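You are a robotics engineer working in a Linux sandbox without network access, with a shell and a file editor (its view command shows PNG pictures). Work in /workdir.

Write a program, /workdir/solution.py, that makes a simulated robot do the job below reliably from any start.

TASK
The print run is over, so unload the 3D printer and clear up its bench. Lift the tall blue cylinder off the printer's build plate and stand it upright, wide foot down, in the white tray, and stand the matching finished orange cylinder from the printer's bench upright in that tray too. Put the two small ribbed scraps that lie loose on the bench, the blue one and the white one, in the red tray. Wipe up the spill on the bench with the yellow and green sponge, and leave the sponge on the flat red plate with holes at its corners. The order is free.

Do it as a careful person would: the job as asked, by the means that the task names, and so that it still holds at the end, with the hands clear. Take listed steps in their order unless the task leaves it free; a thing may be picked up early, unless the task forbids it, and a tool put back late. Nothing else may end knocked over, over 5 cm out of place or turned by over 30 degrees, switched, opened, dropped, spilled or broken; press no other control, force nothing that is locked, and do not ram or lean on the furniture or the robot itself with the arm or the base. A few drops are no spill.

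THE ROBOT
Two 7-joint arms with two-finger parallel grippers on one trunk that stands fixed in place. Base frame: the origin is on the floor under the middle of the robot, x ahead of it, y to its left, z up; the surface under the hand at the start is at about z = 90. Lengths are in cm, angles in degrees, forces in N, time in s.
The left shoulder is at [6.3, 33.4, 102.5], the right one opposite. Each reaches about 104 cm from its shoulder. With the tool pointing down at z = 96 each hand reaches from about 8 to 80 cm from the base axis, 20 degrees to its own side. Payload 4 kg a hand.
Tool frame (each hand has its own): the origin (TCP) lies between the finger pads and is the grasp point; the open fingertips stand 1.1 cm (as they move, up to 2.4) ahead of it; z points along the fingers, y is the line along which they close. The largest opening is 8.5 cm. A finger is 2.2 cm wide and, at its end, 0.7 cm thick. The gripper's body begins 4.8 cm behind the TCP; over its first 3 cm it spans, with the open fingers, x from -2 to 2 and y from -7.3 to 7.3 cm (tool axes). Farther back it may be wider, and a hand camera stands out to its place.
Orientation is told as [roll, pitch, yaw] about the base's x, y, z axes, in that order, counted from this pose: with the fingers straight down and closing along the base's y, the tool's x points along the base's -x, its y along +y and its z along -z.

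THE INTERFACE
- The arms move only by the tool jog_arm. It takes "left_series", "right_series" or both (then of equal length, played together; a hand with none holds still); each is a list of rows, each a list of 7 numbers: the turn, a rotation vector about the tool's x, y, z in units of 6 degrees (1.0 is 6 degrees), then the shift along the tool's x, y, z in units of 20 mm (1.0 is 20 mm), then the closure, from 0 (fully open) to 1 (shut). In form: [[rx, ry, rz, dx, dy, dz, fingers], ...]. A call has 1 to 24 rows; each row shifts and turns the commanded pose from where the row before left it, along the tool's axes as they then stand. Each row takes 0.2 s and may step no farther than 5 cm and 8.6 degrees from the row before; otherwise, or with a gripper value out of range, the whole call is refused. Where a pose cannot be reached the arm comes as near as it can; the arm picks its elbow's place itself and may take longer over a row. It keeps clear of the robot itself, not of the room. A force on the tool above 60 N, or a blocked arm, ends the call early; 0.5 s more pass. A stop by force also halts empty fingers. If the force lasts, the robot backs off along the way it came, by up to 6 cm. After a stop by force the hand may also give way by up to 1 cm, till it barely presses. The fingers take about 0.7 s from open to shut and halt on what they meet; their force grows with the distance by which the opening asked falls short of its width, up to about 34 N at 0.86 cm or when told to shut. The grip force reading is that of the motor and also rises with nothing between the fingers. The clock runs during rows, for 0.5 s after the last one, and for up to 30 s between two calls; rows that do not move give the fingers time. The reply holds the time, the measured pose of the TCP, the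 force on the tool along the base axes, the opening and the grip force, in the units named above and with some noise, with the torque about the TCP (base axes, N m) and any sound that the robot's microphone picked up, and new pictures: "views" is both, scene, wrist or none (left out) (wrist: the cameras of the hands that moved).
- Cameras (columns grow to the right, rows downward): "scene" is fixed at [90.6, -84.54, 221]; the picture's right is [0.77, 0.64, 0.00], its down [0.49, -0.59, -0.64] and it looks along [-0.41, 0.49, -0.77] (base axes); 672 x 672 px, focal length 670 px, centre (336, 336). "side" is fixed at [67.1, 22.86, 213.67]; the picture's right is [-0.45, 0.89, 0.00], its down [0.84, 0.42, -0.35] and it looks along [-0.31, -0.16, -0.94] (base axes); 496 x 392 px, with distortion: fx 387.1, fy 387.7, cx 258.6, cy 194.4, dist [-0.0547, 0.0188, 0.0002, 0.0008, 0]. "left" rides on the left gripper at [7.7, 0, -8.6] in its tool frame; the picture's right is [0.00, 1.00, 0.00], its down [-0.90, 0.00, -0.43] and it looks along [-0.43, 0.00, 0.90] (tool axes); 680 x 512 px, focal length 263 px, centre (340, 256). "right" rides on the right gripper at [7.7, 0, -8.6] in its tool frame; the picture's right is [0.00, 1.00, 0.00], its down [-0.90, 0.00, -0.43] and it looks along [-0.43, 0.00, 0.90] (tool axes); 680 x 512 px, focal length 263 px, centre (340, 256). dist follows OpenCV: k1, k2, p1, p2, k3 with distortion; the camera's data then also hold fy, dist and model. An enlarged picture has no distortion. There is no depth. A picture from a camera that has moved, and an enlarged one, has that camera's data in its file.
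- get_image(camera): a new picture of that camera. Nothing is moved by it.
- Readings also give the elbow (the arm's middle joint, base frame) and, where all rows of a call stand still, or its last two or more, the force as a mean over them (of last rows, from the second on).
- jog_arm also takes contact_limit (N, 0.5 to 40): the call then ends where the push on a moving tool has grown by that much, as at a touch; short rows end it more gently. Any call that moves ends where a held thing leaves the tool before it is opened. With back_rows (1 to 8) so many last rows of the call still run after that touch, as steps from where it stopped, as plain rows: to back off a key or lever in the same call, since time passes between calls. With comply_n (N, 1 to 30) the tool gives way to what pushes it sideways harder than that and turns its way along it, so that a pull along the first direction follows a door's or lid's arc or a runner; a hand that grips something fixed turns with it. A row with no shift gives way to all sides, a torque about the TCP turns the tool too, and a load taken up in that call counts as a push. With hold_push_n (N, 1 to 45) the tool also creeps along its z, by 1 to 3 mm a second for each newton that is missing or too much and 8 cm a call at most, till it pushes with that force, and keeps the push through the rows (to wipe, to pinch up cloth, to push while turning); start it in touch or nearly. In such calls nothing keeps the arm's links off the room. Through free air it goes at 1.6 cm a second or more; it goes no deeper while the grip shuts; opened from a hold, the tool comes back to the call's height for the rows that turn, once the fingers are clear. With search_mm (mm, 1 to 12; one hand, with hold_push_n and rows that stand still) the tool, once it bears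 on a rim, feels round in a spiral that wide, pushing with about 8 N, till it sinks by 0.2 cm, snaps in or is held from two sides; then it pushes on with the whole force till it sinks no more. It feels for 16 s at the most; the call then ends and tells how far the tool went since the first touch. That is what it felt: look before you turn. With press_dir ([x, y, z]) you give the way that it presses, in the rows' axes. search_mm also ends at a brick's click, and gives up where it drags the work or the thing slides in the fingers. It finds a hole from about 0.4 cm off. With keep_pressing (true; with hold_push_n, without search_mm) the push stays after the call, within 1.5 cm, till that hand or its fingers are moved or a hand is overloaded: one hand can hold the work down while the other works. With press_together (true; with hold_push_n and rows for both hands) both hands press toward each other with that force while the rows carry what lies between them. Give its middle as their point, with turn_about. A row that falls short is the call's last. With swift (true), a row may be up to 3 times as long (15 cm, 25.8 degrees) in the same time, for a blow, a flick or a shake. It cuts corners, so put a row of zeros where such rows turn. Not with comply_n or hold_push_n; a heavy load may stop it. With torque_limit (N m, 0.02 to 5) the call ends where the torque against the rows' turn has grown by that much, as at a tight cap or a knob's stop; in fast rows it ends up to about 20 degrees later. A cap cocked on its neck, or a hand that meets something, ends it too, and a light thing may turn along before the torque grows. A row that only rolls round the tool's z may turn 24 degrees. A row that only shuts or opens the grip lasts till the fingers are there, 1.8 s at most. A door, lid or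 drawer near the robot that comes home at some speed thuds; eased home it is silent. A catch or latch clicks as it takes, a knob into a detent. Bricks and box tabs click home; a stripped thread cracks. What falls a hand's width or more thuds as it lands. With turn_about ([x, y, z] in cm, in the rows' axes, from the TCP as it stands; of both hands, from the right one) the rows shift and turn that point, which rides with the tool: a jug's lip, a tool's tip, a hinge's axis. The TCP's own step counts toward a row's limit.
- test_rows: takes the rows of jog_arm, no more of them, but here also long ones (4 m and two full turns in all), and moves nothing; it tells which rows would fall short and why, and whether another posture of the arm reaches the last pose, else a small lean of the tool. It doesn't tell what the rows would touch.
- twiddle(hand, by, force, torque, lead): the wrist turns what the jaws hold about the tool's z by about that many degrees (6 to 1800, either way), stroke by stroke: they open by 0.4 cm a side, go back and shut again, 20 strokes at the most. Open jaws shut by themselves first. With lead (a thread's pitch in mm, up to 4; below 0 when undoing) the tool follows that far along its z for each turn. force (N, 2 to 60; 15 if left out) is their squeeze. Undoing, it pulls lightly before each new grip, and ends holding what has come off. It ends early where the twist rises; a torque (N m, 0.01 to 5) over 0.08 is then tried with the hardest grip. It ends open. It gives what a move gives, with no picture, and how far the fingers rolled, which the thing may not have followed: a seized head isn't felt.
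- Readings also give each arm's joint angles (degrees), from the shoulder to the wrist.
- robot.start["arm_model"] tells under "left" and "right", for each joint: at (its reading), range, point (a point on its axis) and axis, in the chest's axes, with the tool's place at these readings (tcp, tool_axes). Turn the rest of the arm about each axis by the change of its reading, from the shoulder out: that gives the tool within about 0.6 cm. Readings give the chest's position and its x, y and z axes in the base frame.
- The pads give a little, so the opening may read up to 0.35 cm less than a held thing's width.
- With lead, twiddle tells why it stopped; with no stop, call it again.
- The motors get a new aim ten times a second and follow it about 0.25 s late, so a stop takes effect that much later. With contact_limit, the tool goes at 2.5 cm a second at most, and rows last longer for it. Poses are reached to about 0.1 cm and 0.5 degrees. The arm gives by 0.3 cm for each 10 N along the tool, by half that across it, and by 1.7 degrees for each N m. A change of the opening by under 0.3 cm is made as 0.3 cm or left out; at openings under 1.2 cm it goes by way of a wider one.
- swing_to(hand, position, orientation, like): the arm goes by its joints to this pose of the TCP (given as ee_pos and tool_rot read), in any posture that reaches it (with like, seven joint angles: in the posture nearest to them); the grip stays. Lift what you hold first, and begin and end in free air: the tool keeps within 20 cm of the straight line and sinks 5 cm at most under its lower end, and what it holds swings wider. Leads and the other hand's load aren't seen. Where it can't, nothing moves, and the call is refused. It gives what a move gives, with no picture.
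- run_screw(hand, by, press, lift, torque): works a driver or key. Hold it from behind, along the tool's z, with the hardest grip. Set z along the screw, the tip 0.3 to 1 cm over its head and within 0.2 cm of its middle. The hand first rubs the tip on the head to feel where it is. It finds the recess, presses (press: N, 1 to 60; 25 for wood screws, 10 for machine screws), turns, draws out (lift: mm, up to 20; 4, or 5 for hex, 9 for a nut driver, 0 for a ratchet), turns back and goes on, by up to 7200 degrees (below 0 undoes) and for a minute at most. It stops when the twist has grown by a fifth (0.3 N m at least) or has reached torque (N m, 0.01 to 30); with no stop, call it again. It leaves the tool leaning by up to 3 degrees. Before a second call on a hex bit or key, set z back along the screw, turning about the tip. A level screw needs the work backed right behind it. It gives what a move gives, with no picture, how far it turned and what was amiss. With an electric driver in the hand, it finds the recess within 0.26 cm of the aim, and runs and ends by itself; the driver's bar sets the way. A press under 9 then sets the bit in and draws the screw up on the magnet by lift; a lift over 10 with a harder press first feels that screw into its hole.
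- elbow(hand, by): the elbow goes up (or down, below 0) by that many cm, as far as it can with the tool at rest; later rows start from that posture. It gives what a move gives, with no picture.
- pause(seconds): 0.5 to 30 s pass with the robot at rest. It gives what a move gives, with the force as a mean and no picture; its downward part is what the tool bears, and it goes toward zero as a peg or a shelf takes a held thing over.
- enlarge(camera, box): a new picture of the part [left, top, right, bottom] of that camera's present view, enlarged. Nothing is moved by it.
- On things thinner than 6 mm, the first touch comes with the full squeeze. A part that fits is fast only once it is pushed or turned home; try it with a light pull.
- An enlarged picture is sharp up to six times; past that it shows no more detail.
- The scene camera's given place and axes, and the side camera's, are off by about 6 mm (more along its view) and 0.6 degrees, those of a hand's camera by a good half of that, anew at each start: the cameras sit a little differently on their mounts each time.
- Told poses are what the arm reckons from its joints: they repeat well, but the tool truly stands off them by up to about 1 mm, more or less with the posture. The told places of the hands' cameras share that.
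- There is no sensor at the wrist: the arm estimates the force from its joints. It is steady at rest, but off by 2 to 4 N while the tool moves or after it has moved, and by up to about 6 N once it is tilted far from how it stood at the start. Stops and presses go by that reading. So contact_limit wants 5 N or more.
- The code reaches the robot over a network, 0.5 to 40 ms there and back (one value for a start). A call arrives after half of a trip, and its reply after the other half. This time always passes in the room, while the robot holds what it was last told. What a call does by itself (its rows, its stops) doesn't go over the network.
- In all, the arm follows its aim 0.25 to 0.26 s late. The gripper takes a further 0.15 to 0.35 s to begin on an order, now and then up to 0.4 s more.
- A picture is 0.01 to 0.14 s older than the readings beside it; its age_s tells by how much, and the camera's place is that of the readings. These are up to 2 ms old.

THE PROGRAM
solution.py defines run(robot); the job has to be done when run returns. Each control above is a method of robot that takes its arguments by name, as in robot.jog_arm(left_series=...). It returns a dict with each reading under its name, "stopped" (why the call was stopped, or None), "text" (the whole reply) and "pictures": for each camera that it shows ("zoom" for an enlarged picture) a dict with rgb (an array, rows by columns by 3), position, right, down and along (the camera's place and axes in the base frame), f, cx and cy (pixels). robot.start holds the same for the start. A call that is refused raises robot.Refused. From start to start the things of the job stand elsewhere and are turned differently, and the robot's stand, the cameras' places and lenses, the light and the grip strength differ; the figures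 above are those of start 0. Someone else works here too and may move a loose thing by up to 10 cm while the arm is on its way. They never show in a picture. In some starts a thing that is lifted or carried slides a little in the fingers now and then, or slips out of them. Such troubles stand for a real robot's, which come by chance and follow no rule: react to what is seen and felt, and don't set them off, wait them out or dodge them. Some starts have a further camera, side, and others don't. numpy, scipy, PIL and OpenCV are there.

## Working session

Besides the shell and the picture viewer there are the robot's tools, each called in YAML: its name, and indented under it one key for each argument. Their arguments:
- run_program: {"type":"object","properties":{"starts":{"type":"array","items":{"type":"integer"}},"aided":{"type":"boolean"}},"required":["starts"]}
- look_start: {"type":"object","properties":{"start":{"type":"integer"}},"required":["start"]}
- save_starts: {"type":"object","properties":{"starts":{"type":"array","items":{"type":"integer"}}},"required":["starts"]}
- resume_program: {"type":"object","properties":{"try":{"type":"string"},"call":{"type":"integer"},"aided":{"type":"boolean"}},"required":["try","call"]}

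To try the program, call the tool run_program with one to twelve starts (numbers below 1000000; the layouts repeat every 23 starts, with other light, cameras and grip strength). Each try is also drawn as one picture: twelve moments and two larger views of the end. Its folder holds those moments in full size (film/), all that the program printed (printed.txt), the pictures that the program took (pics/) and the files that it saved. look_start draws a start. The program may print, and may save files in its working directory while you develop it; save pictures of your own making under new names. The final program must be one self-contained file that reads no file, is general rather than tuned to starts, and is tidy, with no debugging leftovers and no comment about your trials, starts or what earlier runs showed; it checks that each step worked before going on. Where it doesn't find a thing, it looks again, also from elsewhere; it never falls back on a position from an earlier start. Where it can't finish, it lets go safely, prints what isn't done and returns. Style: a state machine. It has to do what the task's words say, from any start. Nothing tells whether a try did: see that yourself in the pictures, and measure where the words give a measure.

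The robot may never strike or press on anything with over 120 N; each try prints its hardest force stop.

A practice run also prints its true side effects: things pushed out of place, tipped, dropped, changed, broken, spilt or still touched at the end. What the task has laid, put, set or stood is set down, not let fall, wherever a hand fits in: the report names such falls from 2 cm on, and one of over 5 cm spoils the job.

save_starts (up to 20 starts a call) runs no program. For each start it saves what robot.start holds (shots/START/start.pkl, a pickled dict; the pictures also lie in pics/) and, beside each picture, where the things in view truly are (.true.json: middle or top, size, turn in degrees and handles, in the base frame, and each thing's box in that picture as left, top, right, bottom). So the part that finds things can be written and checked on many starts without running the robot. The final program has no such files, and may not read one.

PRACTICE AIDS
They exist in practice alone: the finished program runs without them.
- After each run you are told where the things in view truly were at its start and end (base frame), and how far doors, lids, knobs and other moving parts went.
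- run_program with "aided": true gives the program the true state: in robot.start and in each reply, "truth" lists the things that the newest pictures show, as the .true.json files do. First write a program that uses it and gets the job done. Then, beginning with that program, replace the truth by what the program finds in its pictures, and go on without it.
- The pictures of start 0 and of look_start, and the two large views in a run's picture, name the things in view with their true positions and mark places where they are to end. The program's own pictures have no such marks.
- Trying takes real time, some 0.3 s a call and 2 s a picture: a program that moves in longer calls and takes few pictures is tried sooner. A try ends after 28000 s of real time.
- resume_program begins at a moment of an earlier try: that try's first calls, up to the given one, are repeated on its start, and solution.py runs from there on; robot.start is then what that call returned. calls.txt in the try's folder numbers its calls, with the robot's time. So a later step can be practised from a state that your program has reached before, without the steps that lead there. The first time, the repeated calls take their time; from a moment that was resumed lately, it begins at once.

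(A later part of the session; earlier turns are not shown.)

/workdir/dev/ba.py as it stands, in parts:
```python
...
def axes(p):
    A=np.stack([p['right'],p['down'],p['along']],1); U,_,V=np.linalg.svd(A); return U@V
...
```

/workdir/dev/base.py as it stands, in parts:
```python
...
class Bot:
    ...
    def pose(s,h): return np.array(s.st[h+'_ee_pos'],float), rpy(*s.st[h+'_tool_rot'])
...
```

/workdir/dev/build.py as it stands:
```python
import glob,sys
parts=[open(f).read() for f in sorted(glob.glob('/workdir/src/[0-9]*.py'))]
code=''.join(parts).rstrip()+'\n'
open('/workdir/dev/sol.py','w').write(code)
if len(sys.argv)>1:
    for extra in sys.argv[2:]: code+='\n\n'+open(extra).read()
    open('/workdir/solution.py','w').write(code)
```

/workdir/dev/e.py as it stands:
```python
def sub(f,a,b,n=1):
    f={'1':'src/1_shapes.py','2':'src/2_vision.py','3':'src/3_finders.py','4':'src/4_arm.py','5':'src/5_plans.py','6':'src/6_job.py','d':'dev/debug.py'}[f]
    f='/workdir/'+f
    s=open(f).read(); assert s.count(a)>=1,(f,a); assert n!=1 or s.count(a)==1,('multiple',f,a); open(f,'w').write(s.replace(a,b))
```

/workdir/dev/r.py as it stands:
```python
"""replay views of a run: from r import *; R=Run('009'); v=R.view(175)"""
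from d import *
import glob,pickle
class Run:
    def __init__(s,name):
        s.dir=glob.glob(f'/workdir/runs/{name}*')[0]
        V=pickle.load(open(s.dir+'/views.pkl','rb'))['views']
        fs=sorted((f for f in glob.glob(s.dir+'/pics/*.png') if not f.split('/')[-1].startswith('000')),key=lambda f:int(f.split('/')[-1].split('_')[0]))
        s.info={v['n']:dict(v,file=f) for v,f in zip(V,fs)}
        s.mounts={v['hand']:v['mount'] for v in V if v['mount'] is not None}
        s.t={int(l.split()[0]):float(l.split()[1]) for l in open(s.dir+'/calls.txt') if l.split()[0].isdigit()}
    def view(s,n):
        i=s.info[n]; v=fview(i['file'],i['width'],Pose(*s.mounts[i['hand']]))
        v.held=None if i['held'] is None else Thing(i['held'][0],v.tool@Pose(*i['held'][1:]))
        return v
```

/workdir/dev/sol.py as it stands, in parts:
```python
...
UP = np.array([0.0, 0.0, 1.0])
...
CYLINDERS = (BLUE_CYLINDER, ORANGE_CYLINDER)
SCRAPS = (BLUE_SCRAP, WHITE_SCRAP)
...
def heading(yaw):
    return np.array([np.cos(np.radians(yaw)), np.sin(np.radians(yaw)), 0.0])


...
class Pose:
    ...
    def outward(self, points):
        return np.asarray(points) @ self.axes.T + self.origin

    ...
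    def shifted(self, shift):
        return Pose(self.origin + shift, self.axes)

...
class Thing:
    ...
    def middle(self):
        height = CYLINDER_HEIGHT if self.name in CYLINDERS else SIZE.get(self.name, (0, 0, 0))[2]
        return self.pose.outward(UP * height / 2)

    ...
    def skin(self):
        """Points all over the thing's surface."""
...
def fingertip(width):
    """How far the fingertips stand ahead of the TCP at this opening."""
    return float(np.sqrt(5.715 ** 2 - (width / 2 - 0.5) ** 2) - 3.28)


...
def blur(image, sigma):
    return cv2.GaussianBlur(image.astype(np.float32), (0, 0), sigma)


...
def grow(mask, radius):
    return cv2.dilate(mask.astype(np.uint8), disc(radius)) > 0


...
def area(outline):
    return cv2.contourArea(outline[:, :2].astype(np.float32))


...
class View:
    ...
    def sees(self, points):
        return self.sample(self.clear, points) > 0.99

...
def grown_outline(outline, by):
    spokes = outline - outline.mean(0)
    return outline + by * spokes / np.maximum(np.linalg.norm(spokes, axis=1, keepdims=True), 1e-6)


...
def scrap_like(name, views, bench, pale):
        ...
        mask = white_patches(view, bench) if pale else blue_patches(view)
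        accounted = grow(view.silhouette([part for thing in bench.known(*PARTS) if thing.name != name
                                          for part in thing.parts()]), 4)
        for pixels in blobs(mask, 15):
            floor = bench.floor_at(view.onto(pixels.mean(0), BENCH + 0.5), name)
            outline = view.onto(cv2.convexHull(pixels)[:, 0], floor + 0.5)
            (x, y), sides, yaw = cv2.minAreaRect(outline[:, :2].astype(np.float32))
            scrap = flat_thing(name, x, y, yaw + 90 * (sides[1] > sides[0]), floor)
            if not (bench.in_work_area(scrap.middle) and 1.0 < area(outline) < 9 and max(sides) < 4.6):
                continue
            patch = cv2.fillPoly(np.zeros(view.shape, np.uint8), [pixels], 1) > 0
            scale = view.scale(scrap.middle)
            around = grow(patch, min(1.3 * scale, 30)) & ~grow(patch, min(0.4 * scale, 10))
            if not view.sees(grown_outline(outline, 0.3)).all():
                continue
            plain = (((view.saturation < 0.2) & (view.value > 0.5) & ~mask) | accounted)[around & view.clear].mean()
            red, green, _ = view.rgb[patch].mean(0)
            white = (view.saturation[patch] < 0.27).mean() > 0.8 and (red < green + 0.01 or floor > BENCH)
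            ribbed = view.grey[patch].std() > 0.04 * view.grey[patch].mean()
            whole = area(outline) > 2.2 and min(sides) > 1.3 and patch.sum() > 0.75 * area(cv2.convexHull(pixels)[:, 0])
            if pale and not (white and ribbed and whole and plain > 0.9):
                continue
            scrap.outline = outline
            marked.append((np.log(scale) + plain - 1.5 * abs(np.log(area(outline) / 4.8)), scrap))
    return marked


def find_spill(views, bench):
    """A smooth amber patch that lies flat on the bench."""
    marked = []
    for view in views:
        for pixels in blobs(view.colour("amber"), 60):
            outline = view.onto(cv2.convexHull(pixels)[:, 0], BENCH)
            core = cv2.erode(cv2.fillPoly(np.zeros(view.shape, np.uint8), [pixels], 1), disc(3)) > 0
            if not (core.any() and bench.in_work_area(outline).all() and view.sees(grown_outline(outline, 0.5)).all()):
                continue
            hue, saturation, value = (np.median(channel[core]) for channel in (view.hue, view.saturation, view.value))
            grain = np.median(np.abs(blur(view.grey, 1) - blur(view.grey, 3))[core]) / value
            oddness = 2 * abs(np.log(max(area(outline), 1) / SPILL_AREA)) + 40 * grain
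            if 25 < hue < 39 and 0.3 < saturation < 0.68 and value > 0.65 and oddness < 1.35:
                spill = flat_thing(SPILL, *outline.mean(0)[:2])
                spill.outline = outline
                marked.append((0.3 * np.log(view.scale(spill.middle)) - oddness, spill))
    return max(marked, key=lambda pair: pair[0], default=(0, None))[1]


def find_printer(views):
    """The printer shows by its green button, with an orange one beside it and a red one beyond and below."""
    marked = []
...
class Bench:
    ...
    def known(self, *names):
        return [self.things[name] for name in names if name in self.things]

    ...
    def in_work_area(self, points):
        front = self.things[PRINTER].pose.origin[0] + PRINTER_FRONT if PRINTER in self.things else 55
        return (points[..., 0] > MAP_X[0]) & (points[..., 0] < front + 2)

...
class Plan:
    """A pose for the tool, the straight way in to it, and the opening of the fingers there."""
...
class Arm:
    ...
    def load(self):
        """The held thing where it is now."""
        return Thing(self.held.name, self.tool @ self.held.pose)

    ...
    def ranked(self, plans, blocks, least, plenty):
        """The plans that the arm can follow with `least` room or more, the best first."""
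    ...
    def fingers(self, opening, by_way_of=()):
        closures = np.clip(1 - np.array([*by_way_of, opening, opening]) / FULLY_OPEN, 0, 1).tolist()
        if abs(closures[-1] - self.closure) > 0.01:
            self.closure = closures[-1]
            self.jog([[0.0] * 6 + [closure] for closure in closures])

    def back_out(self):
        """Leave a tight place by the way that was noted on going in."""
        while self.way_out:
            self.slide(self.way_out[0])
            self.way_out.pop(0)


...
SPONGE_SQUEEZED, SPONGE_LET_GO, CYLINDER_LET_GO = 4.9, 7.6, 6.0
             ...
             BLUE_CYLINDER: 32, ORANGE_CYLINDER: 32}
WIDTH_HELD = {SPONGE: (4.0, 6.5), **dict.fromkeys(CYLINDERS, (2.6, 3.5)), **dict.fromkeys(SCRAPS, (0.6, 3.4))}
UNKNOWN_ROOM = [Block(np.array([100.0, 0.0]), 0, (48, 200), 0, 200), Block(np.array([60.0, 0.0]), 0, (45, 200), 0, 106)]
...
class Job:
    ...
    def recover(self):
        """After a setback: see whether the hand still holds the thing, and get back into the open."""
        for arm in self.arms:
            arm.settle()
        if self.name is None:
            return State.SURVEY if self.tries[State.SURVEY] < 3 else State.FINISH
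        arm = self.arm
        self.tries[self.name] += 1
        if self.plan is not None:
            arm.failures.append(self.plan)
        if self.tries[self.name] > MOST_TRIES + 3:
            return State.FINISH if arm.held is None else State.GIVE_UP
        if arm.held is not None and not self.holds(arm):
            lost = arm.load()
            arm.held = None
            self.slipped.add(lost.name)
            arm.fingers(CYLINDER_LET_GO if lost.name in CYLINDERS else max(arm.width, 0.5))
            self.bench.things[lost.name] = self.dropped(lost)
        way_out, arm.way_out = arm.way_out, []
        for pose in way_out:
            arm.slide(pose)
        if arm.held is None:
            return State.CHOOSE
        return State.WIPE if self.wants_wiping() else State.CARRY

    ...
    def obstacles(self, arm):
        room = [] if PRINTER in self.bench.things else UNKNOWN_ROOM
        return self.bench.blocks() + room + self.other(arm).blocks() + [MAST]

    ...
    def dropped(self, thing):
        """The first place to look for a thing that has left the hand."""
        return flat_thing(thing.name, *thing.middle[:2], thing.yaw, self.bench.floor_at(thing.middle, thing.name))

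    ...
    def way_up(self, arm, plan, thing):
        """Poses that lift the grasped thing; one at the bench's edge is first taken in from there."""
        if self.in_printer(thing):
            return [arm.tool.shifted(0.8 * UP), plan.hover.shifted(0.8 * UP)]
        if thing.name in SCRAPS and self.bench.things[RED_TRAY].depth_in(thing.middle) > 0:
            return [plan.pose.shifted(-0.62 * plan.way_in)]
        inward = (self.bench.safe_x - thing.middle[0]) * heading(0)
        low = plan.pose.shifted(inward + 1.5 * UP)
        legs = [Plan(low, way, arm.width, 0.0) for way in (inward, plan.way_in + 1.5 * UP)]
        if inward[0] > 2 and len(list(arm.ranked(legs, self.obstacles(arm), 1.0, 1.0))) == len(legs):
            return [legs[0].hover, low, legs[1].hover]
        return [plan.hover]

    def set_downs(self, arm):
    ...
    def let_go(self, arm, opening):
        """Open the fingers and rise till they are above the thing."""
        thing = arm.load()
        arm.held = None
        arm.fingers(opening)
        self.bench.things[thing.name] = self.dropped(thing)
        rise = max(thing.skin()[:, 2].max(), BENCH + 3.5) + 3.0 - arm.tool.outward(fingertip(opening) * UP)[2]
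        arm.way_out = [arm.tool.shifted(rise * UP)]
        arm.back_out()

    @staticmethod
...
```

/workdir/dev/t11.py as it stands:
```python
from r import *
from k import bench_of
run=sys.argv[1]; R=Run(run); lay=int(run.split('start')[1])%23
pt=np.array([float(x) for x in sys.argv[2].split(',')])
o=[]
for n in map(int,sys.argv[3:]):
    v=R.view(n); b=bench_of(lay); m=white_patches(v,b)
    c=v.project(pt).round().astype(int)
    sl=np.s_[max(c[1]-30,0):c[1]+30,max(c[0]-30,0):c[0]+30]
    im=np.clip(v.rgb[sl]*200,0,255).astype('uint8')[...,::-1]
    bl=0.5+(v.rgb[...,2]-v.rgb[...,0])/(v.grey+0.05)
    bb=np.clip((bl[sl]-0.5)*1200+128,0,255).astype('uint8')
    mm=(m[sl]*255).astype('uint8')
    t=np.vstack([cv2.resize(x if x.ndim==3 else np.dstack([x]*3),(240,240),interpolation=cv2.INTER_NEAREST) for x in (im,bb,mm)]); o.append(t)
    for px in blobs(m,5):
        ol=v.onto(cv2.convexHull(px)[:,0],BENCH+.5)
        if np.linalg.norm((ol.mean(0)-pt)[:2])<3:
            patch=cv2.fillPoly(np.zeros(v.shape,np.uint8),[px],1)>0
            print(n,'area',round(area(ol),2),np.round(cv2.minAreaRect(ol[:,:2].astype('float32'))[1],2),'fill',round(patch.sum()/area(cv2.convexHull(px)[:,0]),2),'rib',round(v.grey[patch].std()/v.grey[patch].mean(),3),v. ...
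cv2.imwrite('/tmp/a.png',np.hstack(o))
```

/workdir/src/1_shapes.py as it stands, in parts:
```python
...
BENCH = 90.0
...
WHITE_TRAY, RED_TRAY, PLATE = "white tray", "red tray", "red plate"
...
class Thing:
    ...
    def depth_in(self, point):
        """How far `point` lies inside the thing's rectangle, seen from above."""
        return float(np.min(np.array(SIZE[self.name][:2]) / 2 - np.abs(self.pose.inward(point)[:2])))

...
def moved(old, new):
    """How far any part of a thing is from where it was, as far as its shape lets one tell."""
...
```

```bash
cd /workdir/dev && python3 - <<'EOF'
from e import sub
sub('3','''            if not (bench.in_work_area(scrap.middle) and 1.0 < area(outline) < 9 and max(sides) < 4.6):
                continue
            patch = cv2.fillPoly(np.zeros(view.shape, np.uint8), [pixels], 1) > 0
            scale = view.scale(scrap.middle)
            around = grow(patch, min(1.3 * scale, 30)) & ~grow(patch, min(0.4 * scale, 10))
            if not view.sees(grown_outline(outline, 0.3)).all():
                continue
            plain = (((view.saturation < 0.2) & (view.value > 0.5) & ~mask) | accounted)[around & view.clear].mean()
            red, green, _ = view.rgb[patch].mean(0)
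            white = (view.saturation[patch] < 0.27).mean() > 0.8 and (red < green + 0.01 or floor > BENCH)
            ribbed = view.grey[patch].std() > 0.04 * view.grey[patch].mean()
            whole = area(outline) > 2.2 and min(sides) > 1.3 and patch.sum() > 0.75 * area(cv2.convexHull(pixels)[:, 0])
            if pale and not (white and ribbed and whole and plain > 0.9):
                continue
            scrap.outline = outline
            marked.append((np.log(scale) + plain - 1.5 * abs(np.log(area(outline) / 4.8)), scrap))
    return marked
''','''            scrap.outline = outline
            fits = (0.7 if pale else 1.0) < area(outline) < 9 and max(sides) < 4.6
            if not (fits and bench.in_work_area(scrap.middle) and view.sees(grown_outline(outline, 0.3)).all()):
                continue
            patch = cv2.fillPoly(np.zeros(view.shape, np.uint8), [pixels], 1) > 0
            scale = view.scale(scrap.middle)
            around = grow(patch, min(1.3 * scale, 30)) & ~grow(patch, min(0.4 * scale, 10))
            plain = (((view.saturation < 0.2) & (view.value > 0.5) & ~mask) | accounted)[around & view.clear].mean()
            solid = patch.sum() > 0.75 * area(cv2.convexHull(pixels)[:, 0])
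            if not pale or (plain > 0.9 and solid and is_ribbed_plastic(view, patch, scrap, sorted(sides), bench)):
                marked.append((np.log(scale) + plain - 1.5 * abs(np.log(area(outline) / 4.8)), scrap))
    return marked


def is_ribbed_plastic(view, patch, scrap, sides, bench):
    """Whether a pale patch has a scrap's tint, ribs and shape; near its last place a scrap may stand on edge."""
    red, green, _ = view.rgb[patch].mean(0)
    white = (view.saturation[patch] < 0.27).mean() > 0.8 and (red < green + 0.01 or scrap.pose.origin[2] > BENCH)
    flat = area(scrap.outline) > 2.2 and sides[0] > 1.3
    nearby = any(moved(last, scrap) < 15 for last in bench.known(scrap.name))
    on_edge = nearby and sides[0] > 0.45 and 1.5 < sides[1] < 3.2
    among_shadows = any(tray.depth_in(scrap.middle) > -1.5 for tray in bench.known(WHITE_TRAY))
    ribs = np.abs(view.grey - blur(view.grey, max(1.2, 0.15 * view.scale(scrap.middle))))[patch].mean()
    least_ribs = 0.012 if flat and not among_shadows else 0.04
    return white and (flat or on_edge) and ribs > least_ribs * view.grey[patch].mean()
''')
EOF
grep -n "def moved" -A8 ../src/1_shapes.py; sed -n 120,302p ../src/1_shapes.py
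```

```text
257:def moved(old, new):
258-    """How far any part of a thing is from where it was, as far as its shape lets one tell."""
259-    if old.name in SCRAPS:
260-        return float(np.linalg.norm(new.middle - old.middle))
261-    if old.name in CYLINDERS:
262-        ends = [np.zeros(3), CYLINDER_HEIGHT * UP]
263-        return float(np.linalg.norm(new.pose.outward(ends) - old.pose.outward(ends), axis=1).max())
264-    turn = np.radians((new.yaw - old.yaw + 90) % 180 - 90)
265-    return float(np.linalg.norm((new.middle - old.middle)[:2]) + abs(turn) * SIZE[old.name][1] / 2)
    simplex = np.vstack([start, start + np.diag(steps)])
    options = {"initial_simplex": simplex, "xatol": 0.02, "fatol": np.inf, "maxfev": 300}
    return minimize(lambda q: -score(q), start, method="Nelder-Mead", options=options).x


@dataclass(eq=False)
class Pose:
    origin: np.ndarray
    axes: np.ndarray

    def outward(self, points):
        return np.asarray(points) @ self.axes.T + self.origin

    def inward(self, points):
        return (np.asarray(points) - self.origin) @ self.axes

    def shifted(self, shift):
        return Pose(self.origin + shift, self.axes)

    def __matmul__(self, other):
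        return Pose(self.outward(other.origin), self.axes @ other.axes)

    def inverse(self):
        return Pose(self.inward(np.zeros(3)), self.axes.T)


@dataclass(eq=False)
class Block:
    """An upright obstacle: a rectangle, grown by `radius`, between two heights."""
    centre: np.ndarray
    yaw: float
    half: tuple
    bottom: float
    top: float
    radius: float = 0.0

    def __post_init__(self):
        self.axes = spin(self.yaw)[:2, :2]
        reach = np.abs(self.axes) @ self.half + self.radius
        self.bounds = (*(self.centre[:2] - reach), self.bottom, *(self.centre[:2] + reach), self.top)

    def distance(self, points):
        local = np.abs((points[..., :2] - self.centre[:2]) @ self.axes) - self.half
        flat = np.linalg.norm(np.maximum(local, 0), axis=-1) + np.minimum(local.max(-1), 0) - self.radius
        height = np.maximum(points[..., 2] - self.top, self.bottom - points[..., 2])
        apart = np.hypot(np.maximum(flat, 0), np.maximum(height, 0))
        return apart + np.minimum(np.maximum(flat, height), 0)


def clearance(points, blocks, enough=4.0):
    """The least distance of a set of points (or of each of several sets) from the blocks."""
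    least = np.full(points.shape[:-2], float(enough))
    cloud = points.reshape(-1, 3)
    low, high = cloud.min(0) - enough, cloud.max(0) + enough
    for block in blocks:
        if all(block.bounds[i] < high[i] and block.bounds[i + 3] > low[i] for i in range(3)):
            least = np.minimum(least, block.distance(points).min(-1))
    return least


@dataclass(eq=False)
class Thing:
    """Something that was seen. Its pose is that of the middle of its underside."""
    name: str
    pose: Pose
    outline: np.ndarray = None

    @property
    def yaw(self):
        return bearing(self.pose.axes[:, 0])

    @property
    def upright(self):
        return self.pose.axes[2, 2] > np.cos(np.radians(10))

    @property
    def middle(self):
        height = CYLINDER_HEIGHT if self.name in CYLINDERS else SIZE.get(self.name, (0, 0, 0))[2]
        return self.pose.outward(UP * height / 2)

    def parts(self):
        """The corner points of the convex parts that make up the thing."""
        return [self.pose.outward(part) for part in PARTS[self.name]]

    def skin(self):
        """Points all over the thing's surface."""
        if self.name in CYLINDERS:
            heights = np.linspace(0, CYLINDER_HEIGHT, 9)
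            radii = np.interp(heights, *zip(*CYLINDER_PROFILE))
            return self.pose.outward(np.vstack([ring(r, z, 12) for r, z in zip(radii, heights)]))
        steps = np.linspace(-0.5, 0.5, 5)
        return self.pose.outward(lattice(steps, steps, (0, 1)) * SIZE[self.name])

    def depth_in(self, point):
        """How far `point` lies inside the thing's rectangle, seen from above."""
        return float(np.min(np.array(SIZE[self.name][:2]) / 2 - np.abs(self.pose.inward(point)[:2])))

    def blocks(self):
        origin, yaw = self.pose.origin, self.yaw
        if self.name == SPILL:
            return []
        if self.name == PRINTER:
            return [Block(origin + [(x0 + x1) / 2, (y0 + y1) / 2, 0], 0, ((x1 - x0) / 2, (y1 - y0) / 2), z0, z1)
                    for x0, x1, y0, y1, z0, z1 in PRINTER_PARTS.values()]
        if self.name in CYLINDERS and self.upright:
            return [Block(origin, 0, (0, 0), origin[2], origin[2] + height, radius)
                    for height, radius in ((3.5, FOOT_RADIUS), (5.5, 2.3), (CYLINDER_HEIGHT, STEM_RADIUS))]
        if self.name in CYLINDERS:
            beads = [(self.pose.outward(UP * height), radius)
                     for height, radius in ((1.5, 3.4), (4.5, 2.2), (7, 1.8), (9.5, 1.8), (12, 1.9))]
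            return [Block(bead, 0, (0, 0), BENCH, bead[2] + radius, radius) for bead, radius in beads]
        length, width, height = SIZE[self.name]
        top = origin[2] + height
        if self.name not in TRAYS:
            return [Block(origin, yaw, (length / 2, width / 2), origin[2], top)]
        x, y, wall = (length - TRAY_WALL) / 2, (width - TRAY_WALL) / 2, TRAY_WALL / 2
        return [Block(self.pose.outward(at), yaw, half, BENCH, top) for sign in (1, -1)
                for at, half in (((sign * x, 0, 0), (wall, width / 2)), ((0, sign * y, 0), (length / 2, wall)))]


def rounded_box(size, corner=0.1, taper=0.0):
    """The corner points of a box that is narrower by `taper` all round at its bottom."""
    arc = np.array([corner * heading(yaw) for yaw in range(15, 360, 30)])
    return np.vstack([arc + np.sign(arc) * (np.array(size) / 2 - corner - inset) + z * UP
                      for inset, z in ((taper, 0), (0, size[2]))])


PARTS = {name: [rounded_box(size, *{RED_TRAY: (1.6, 1.0), SPONGE: (0.6,)}.get(name, ()))]
         for name, size in SIZE.items()}
PARTS.update({name: [np.vstack([ring(r, z) for z, r in CYLINDER_PROFILE[:3]]),
                     np.vstack([ring(r, z) for z, r in CYLINDER_PROFILE[2:]])] for name in CYLINDERS})


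def flat_thing(name, x, y, yaw=0.0, z=BENCH):
    return Thing(name, Pose(np.array([x, y, z], float), spin(yaw)))


def moved(old, new):
    """How far any part of a thing is from where it was, as far as its shape lets one tell."""
    if old.name in SCRAPS:
        return float(np.linalg.norm(new.middle - old.middle))
    if old.name in CYLINDERS:
        ends = [np.zeros(3), CYLINDER_HEIGHT * UP]
        return float(np.linalg.norm(new.pose.outward(ends) - old.pose.outward(ends), axis=1).max())
    turn = np.radians((new.yaw - old.yaw + 90) % 180 - 90)
    return float(np.linalg.norm((new.middle - old.middle)[:2]) + abs(turn) * SIZE[old.name][1] / 2)


def fingertip(width):
    """How far the fingertips stand ahead of the TCP at this opening."""
    return float(np.sqrt(5.715 ** 2 - (width / 2 - 0.5) ** 2) - 3.28)


def finger_parts(width):
    """The corner points of the convex parts of both fingers and the palm, in the tool frame."""
    tip, gap = fingertip(width), width / 2
    pad = lattice((-1.1, 1.1), (gap, gap + 0.7), (tip, tip - 3.75))
    back = lattice((-0.8, 0.8), (gap + 0.7, gap + 1.4), (tip - 0.6, tip - 3.75))
    joint = lattice((-1.6, 1.6), (gap + 0.3, gap + 2.6), (tip - 4.3,))
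    knuckle = lattice((-2.0, 2.0), (1.0, 6.3 + gap / 4.25), (-7.0, -9.0))
    finger = [np.vstack([pad, back]), np.vstack([back[1::2], joint]), np.vstack([joint, knuckle])]
    palm = np.vstack([lattice((-1.2, 1.2), (-3.2, 3.2), (-4.8,)), lattice((-3.2, 3.2), (-3.8, 3.8), (-7.5,))])
    return finger + [part * (1, -1, 1) for part in finger] + [palm]


@lru_cache(maxsize=None)
def hand_cloud(width):
    """Points all over the hand, its camera and the wrist, and between the fingertips, in the tool frame."""
    tip, gap = fingertip(width), width / 2
    knuckle = 6.3 + gap / 4.25
    depths, inner, outer, half = zip((-9, 0, knuckle, 2), (-7, 0, knuckle, 2), (tip - 4.3, gap, gap + 2.6, 1.7),
                                     (tip - 3.2, gap, gap + 1.6, 1.1), (tip - 0.6, gap, gap + 1.4, 1),
                                     (tip, gap, gap + 0.7, 1))
    finger = np.vstack([lattice(np.array([-1, 0, 1]) * np.interp(z, depths, half),
                                (np.interp(z, depths, inner), np.interp(z, depths, outer)), [z])
                        for z in (tip, *np.linspace(tip - 0.6, -9, 12))])
    body = [ring(3.9, z, 12) for z in np.arange(-7.5, -24, -2.5)] + [ring(5.0, z, 12) for z in (-26, -30, -35)]
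    camera = [(x, y, z) for x, z in ((9.9, -10.6), (8.8, -8.4), (6.6, -9.4), (7.7, -11.7)) for y in (-1.3, 1.3)]
    fittings = [lattice([-5], (-1.5, 1.5), (-8.3, -12)), lattice((3, 5.5, 8), (-4.6, -2, 0, 2, 4.6), (-14.3, -16.5))]
    between = lattice((-1, 1), np.linspace(-gap, gap, 9), [tip])
    return np.vstack([finger, finger * (1, -1, 1), between, *body, camera, *fittings])
```

```bash
cd /workdir/dev && python3 - <<'EOF'
from e import sub
sub('6','''            lost = arm.load()
            arm.held = None
            self.slipped.add(lost.name)
            arm.fingers(CYLINDER_LET_GO if lost.name in CYLINDERS else max(arm.width, 0.5))
            self.bench.things[lost.name] = self.dropped(lost)
''','''            lost = self.bench.things[self.name] = self.dropped(arm.load())
            arm.held = None
            self.slipped.add(self.name)
            arm.fingers(CYLINDER_LET_GO if self.name in CYLINDERS else max(arm.width, 0.5))
            if self.name in CYLINDERS and arm.tool.axes[2, 2] < -0.9:
                arm.way_out = [self.above(arm, lost)]
''')
sub('6','''        rise = max(thing.skin()[:, 2].max(), BENCH + 3.5) + 3.0 - arm.tool.outward(fingertip(opening) * UP)[2]
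        arm.way_out = [arm.tool.shifted(rise * UP)]
        arm.back_out()
''','''        arm.way_out = [self.above(arm, thing)]
        arm.back_out()

    @staticmethod
    def above(arm, thing):
        """The tool's pose once it has risen till the fingers are clear of the thing."""
        rise = max(thing.skin()[:, 2].max(), BENCH + 3.5) + 3.0 - arm.tool.outward(fingertip(arm.width) * UP)[2]
        return arm.tool.shifted(max(rise, 0) * UP)
''')
sub('6','''        inward = (self.bench.safe_x - thing.middle[0]) * heading(0)
        low = plan.pose.shifted(inward + 1.5 * UP)
        legs = [Plan(low, way, arm.width, 0.0) for way in (inward, plan.way_in + 1.5 * UP)]
        if inward[0] > 2 and len(list(arm.ranked(legs, self.obstacles(arm), 1.0, 1.0))) == len(legs):
            return [legs[0].hover, low, legs[1].hover]
        return [plan.hover]
''','''        lift = 2.6 * UP if thing.name in CYLINDERS and thing.upright else -plan.way_in
        inward = (self.bench.safe_x - thing.middle[0]) * heading(0)
        low = plan.pose.shifted(inward + 1.5 * UP)
        legs = [Plan(low, way, arm.width, 0.0) for way in (inward, 1.5 * UP - lift)]
        if inward[0] > 2 and len(list(arm.ranked(legs, self.obstacles(arm), 1.0, 1.0))) == len(legs):
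            return [legs[0].hover, low, legs[1].hover]
        return [plan.pose.shifted(lift)]
''')
sub('6','''"""Poses that lift the grasped thing; one at the bench's edge is first taken in from there."""''','''"""Poses that lift the grasped thing no higher than need be; one at the bench's edge is taken in from there."""''')
sub('6','dict.fromkeys(SCRAPS, (0.6, 3.4))','dict.fromkeys(SCRAPS, (0.4, 3.4))')
EOF
cd /workdir && python3 dev/build.py x dev/debug.py && cd dev && python3 t8.py 024 028 029 | tail -40
```

```text
029_start213 91 FIND white scrap None [ 57.53 -97.79  90.  ] 6.9
029_start213 94 FIND white scrap None None None
029_start213 97 FIND white scrap None None None
029_start213 100 FIND white scrap None None None
029_start213 105 FIND white scrap None None None
029_start213 108 FIND white scrap None None None
029_start213 111 FIND white scrap None None None
029_start213 114 FIND white scrap None None None
029_start213 266 FIND white scrap None None None
029_start213 269 FIND white scrap None None None
029_start213 272 FIND white scrap None None None
029_start213 275 FIND white scrap None None None
029_start213 278 FIND white scrap [23.77 -9.7  90.38] None None
029_start213 281 FIND white scrap [ 28.91 -12.36  90.38] None None
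029_start213 288 GRIP white scrap None None None
029_start213 301 FIND white scrap None None None
029_start213 304 FIND white scrap [23.86 -9.75 90.38] None None
029_start213 307 FIND white scrap None None None
029_start213 310 FIND white scrap None None None
029_start213 313 FIND white scrap None None None
029_start213 316 FIND white scrap None None None
029_start213 319 FIND white scrap None None None
029_start213 322 FIND white scrap None None None
029_start213 325 FIND white scrap [ 28.45 -11.93  90.38] None None
029_start213 328 FIND white scrap [ 23.74 -10.43  90.38] None None
029_start213 341 FIND white scrap None None None
029_start213 344 FIND white scrap None None None
029_start213 347 FIND white scrap [23.73 -6.92 90.38] None None
029_start213 350 FIND white scrap None None None
029_start213 353 FIND white scrap None None None
029_start213 356 FIND white scrap None None None
029_start213 361 FIND white scrap None None None
029_start213 366 FIND white scrap [37.92 -2.35 90.38] None None
029_start213 369 FIND white scrap None None None
029_start213 372 FIND white scrap None None None
029_start213 377 FIND white scrap None None None
029_start213 382 FIND white scrap None None None
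029_start213 387 FIND white scrap None None None
029_start213 390 FIND white scrap None None None
333 0.0038185446564542474
```

```bash
cd /workdir/dev && python3 - <<'EOF'
from e import sub
sub('3','''    least_ribs = 0.012 if flat and not among_shadows else 0.04
    return white and (flat or on_edge) and ribs > least_ribs * view.grey[patch].mean()
''','''    least_ribs = 0.02 if flat and not among_shadows else 0.04
    return white and (flat or on_edge) and ribs > least_ribs * view.grey[patch].mean()
''')
EOF
cd /workdir && python3 dev/build.py x dev/debug.py && cd dev && python3 t8.py 024 028 029 | grep -v "None None None"; python3 t11.py 029_start213 57.5,-97.8,90.5 91 94 88
```

```text
024_start101 58 GRIP blue scrap [ 46.16 -27.97  90.  ] None None
029_start213 278 FIND white scrap [23.77 -9.7  90.38] None None
029_start213 281 FIND white scrap [ 28.91 -12.36  90.38] None None
029_start213 304 FIND white scrap [23.86 -9.75 90.38] None None
029_start213 325 FIND white scrap [ 28.45 -11.93  90.38] None None
029_start213 328 FIND white scrap [ 23.74 -10.43  90.38] None None
029_start213 347 FIND white scrap [23.73 -6.92 90.38] None None
029_start213 366 FIND white scrap [37.92 -2.35 90.38] None None
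333 0.0038185446564542474
91 area 6.93 [2.38 3.64] fill 0.81 rib 0.029 [1.19 1.23 1.27]
94 area 1.47 [2.07 1.08] fill 0.88 rib 0.044 [1.08 1.12 1.16]Traceback (most recent call last):
  File "/workdir/dev/t11.py", line 14, in <module>
    t=np.vstack([cv2.resize(x if x.ndim==3 else np.dstack([x]*3),(240,240),interpolation=cv2.INTER_NEAREST) for x in (im,bb,mm)]); o.append(t)
                 ~~~~~~~~~~^^^^^^^^^^^^^^^^^^^^^^^^^^^^^^^^^^^^^^^^^^^^^^^^^^^^^^^^^^^^^^^^^^^^^^^^^^^^^^^^
cv2.error: OpenCV(4.12.0) /io/opencv/modules/imgproc/src/resize.cpp:4208: error: (-215:Assertion failed) !ssize.empty() in function 'resize'
```

View /tmp/a.png

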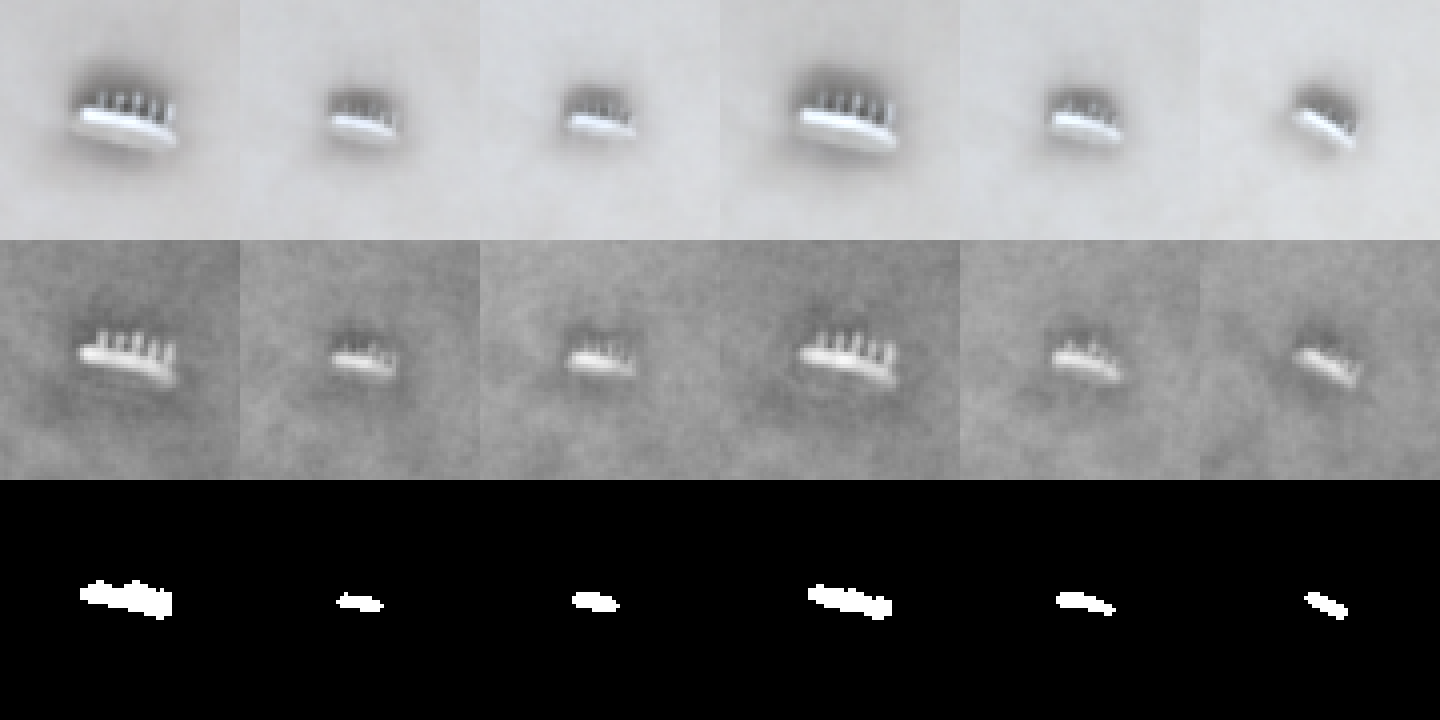

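```bash
cd /workdir/dev && python3 - <<'EOF'
from e import sub
sub('3','''    among_shadows = any(tray.depth_in(scrap.middle) > -1.5 for tray in bench.known(WHITE_TRAY))
    ribs = np.abs(view.grey - blur(view.grey, max(1.2, 0.15 * view.scale(scrap.middle))))[patch].mean()
    least_ribs = 0.02 if flat and not among_shadows else 0.04
    return white and (flat or on_edge) and ribs > least_ribs * view.grey[patch].mean()
''','''    beyond_doubt = flat and all(tray.depth_in(scrap.middle) < -1.5 for tray in bench.known(WHITE_TRAY))
    fine_detail = np.abs(view.grey - blur(view.grey, max(1.2, 0.15 * view.scale(scrap.middle))))
    ribs = view.grey[patch].std() if beyond_doubt else fine_detail[patch].mean()
    return white and (flat or on_edge) and ribs > 0.04 * view.grey[patch].mean()
''')
EOF
cd /workdir && python3 dev/build.py x dev/debug.py && cd dev && python3 t8.py 029 | grep -v "None None None"
```

```text
029_start213 278 FIND white scrap [23.77 -9.7  90.38] None None
029_start213 281 FIND white scrap [ 28.91 -12.36  90.38] None None
029_start213 304 FIND white scrap [23.86 -9.75 90.38] None None
029_start213 325 FIND white scrap [ 28.45 -11.93  90.38] None None
029_start213 328 FIND white scrap [ 23.74 -10.43  90.38] None None
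029_start213 347 FIND white scrap [23.73 -6.92 90.38] None None
029_start213 366 FIND white scrap [37.92 -2.35 90.38] None None
150 0.0038237946539816598
```

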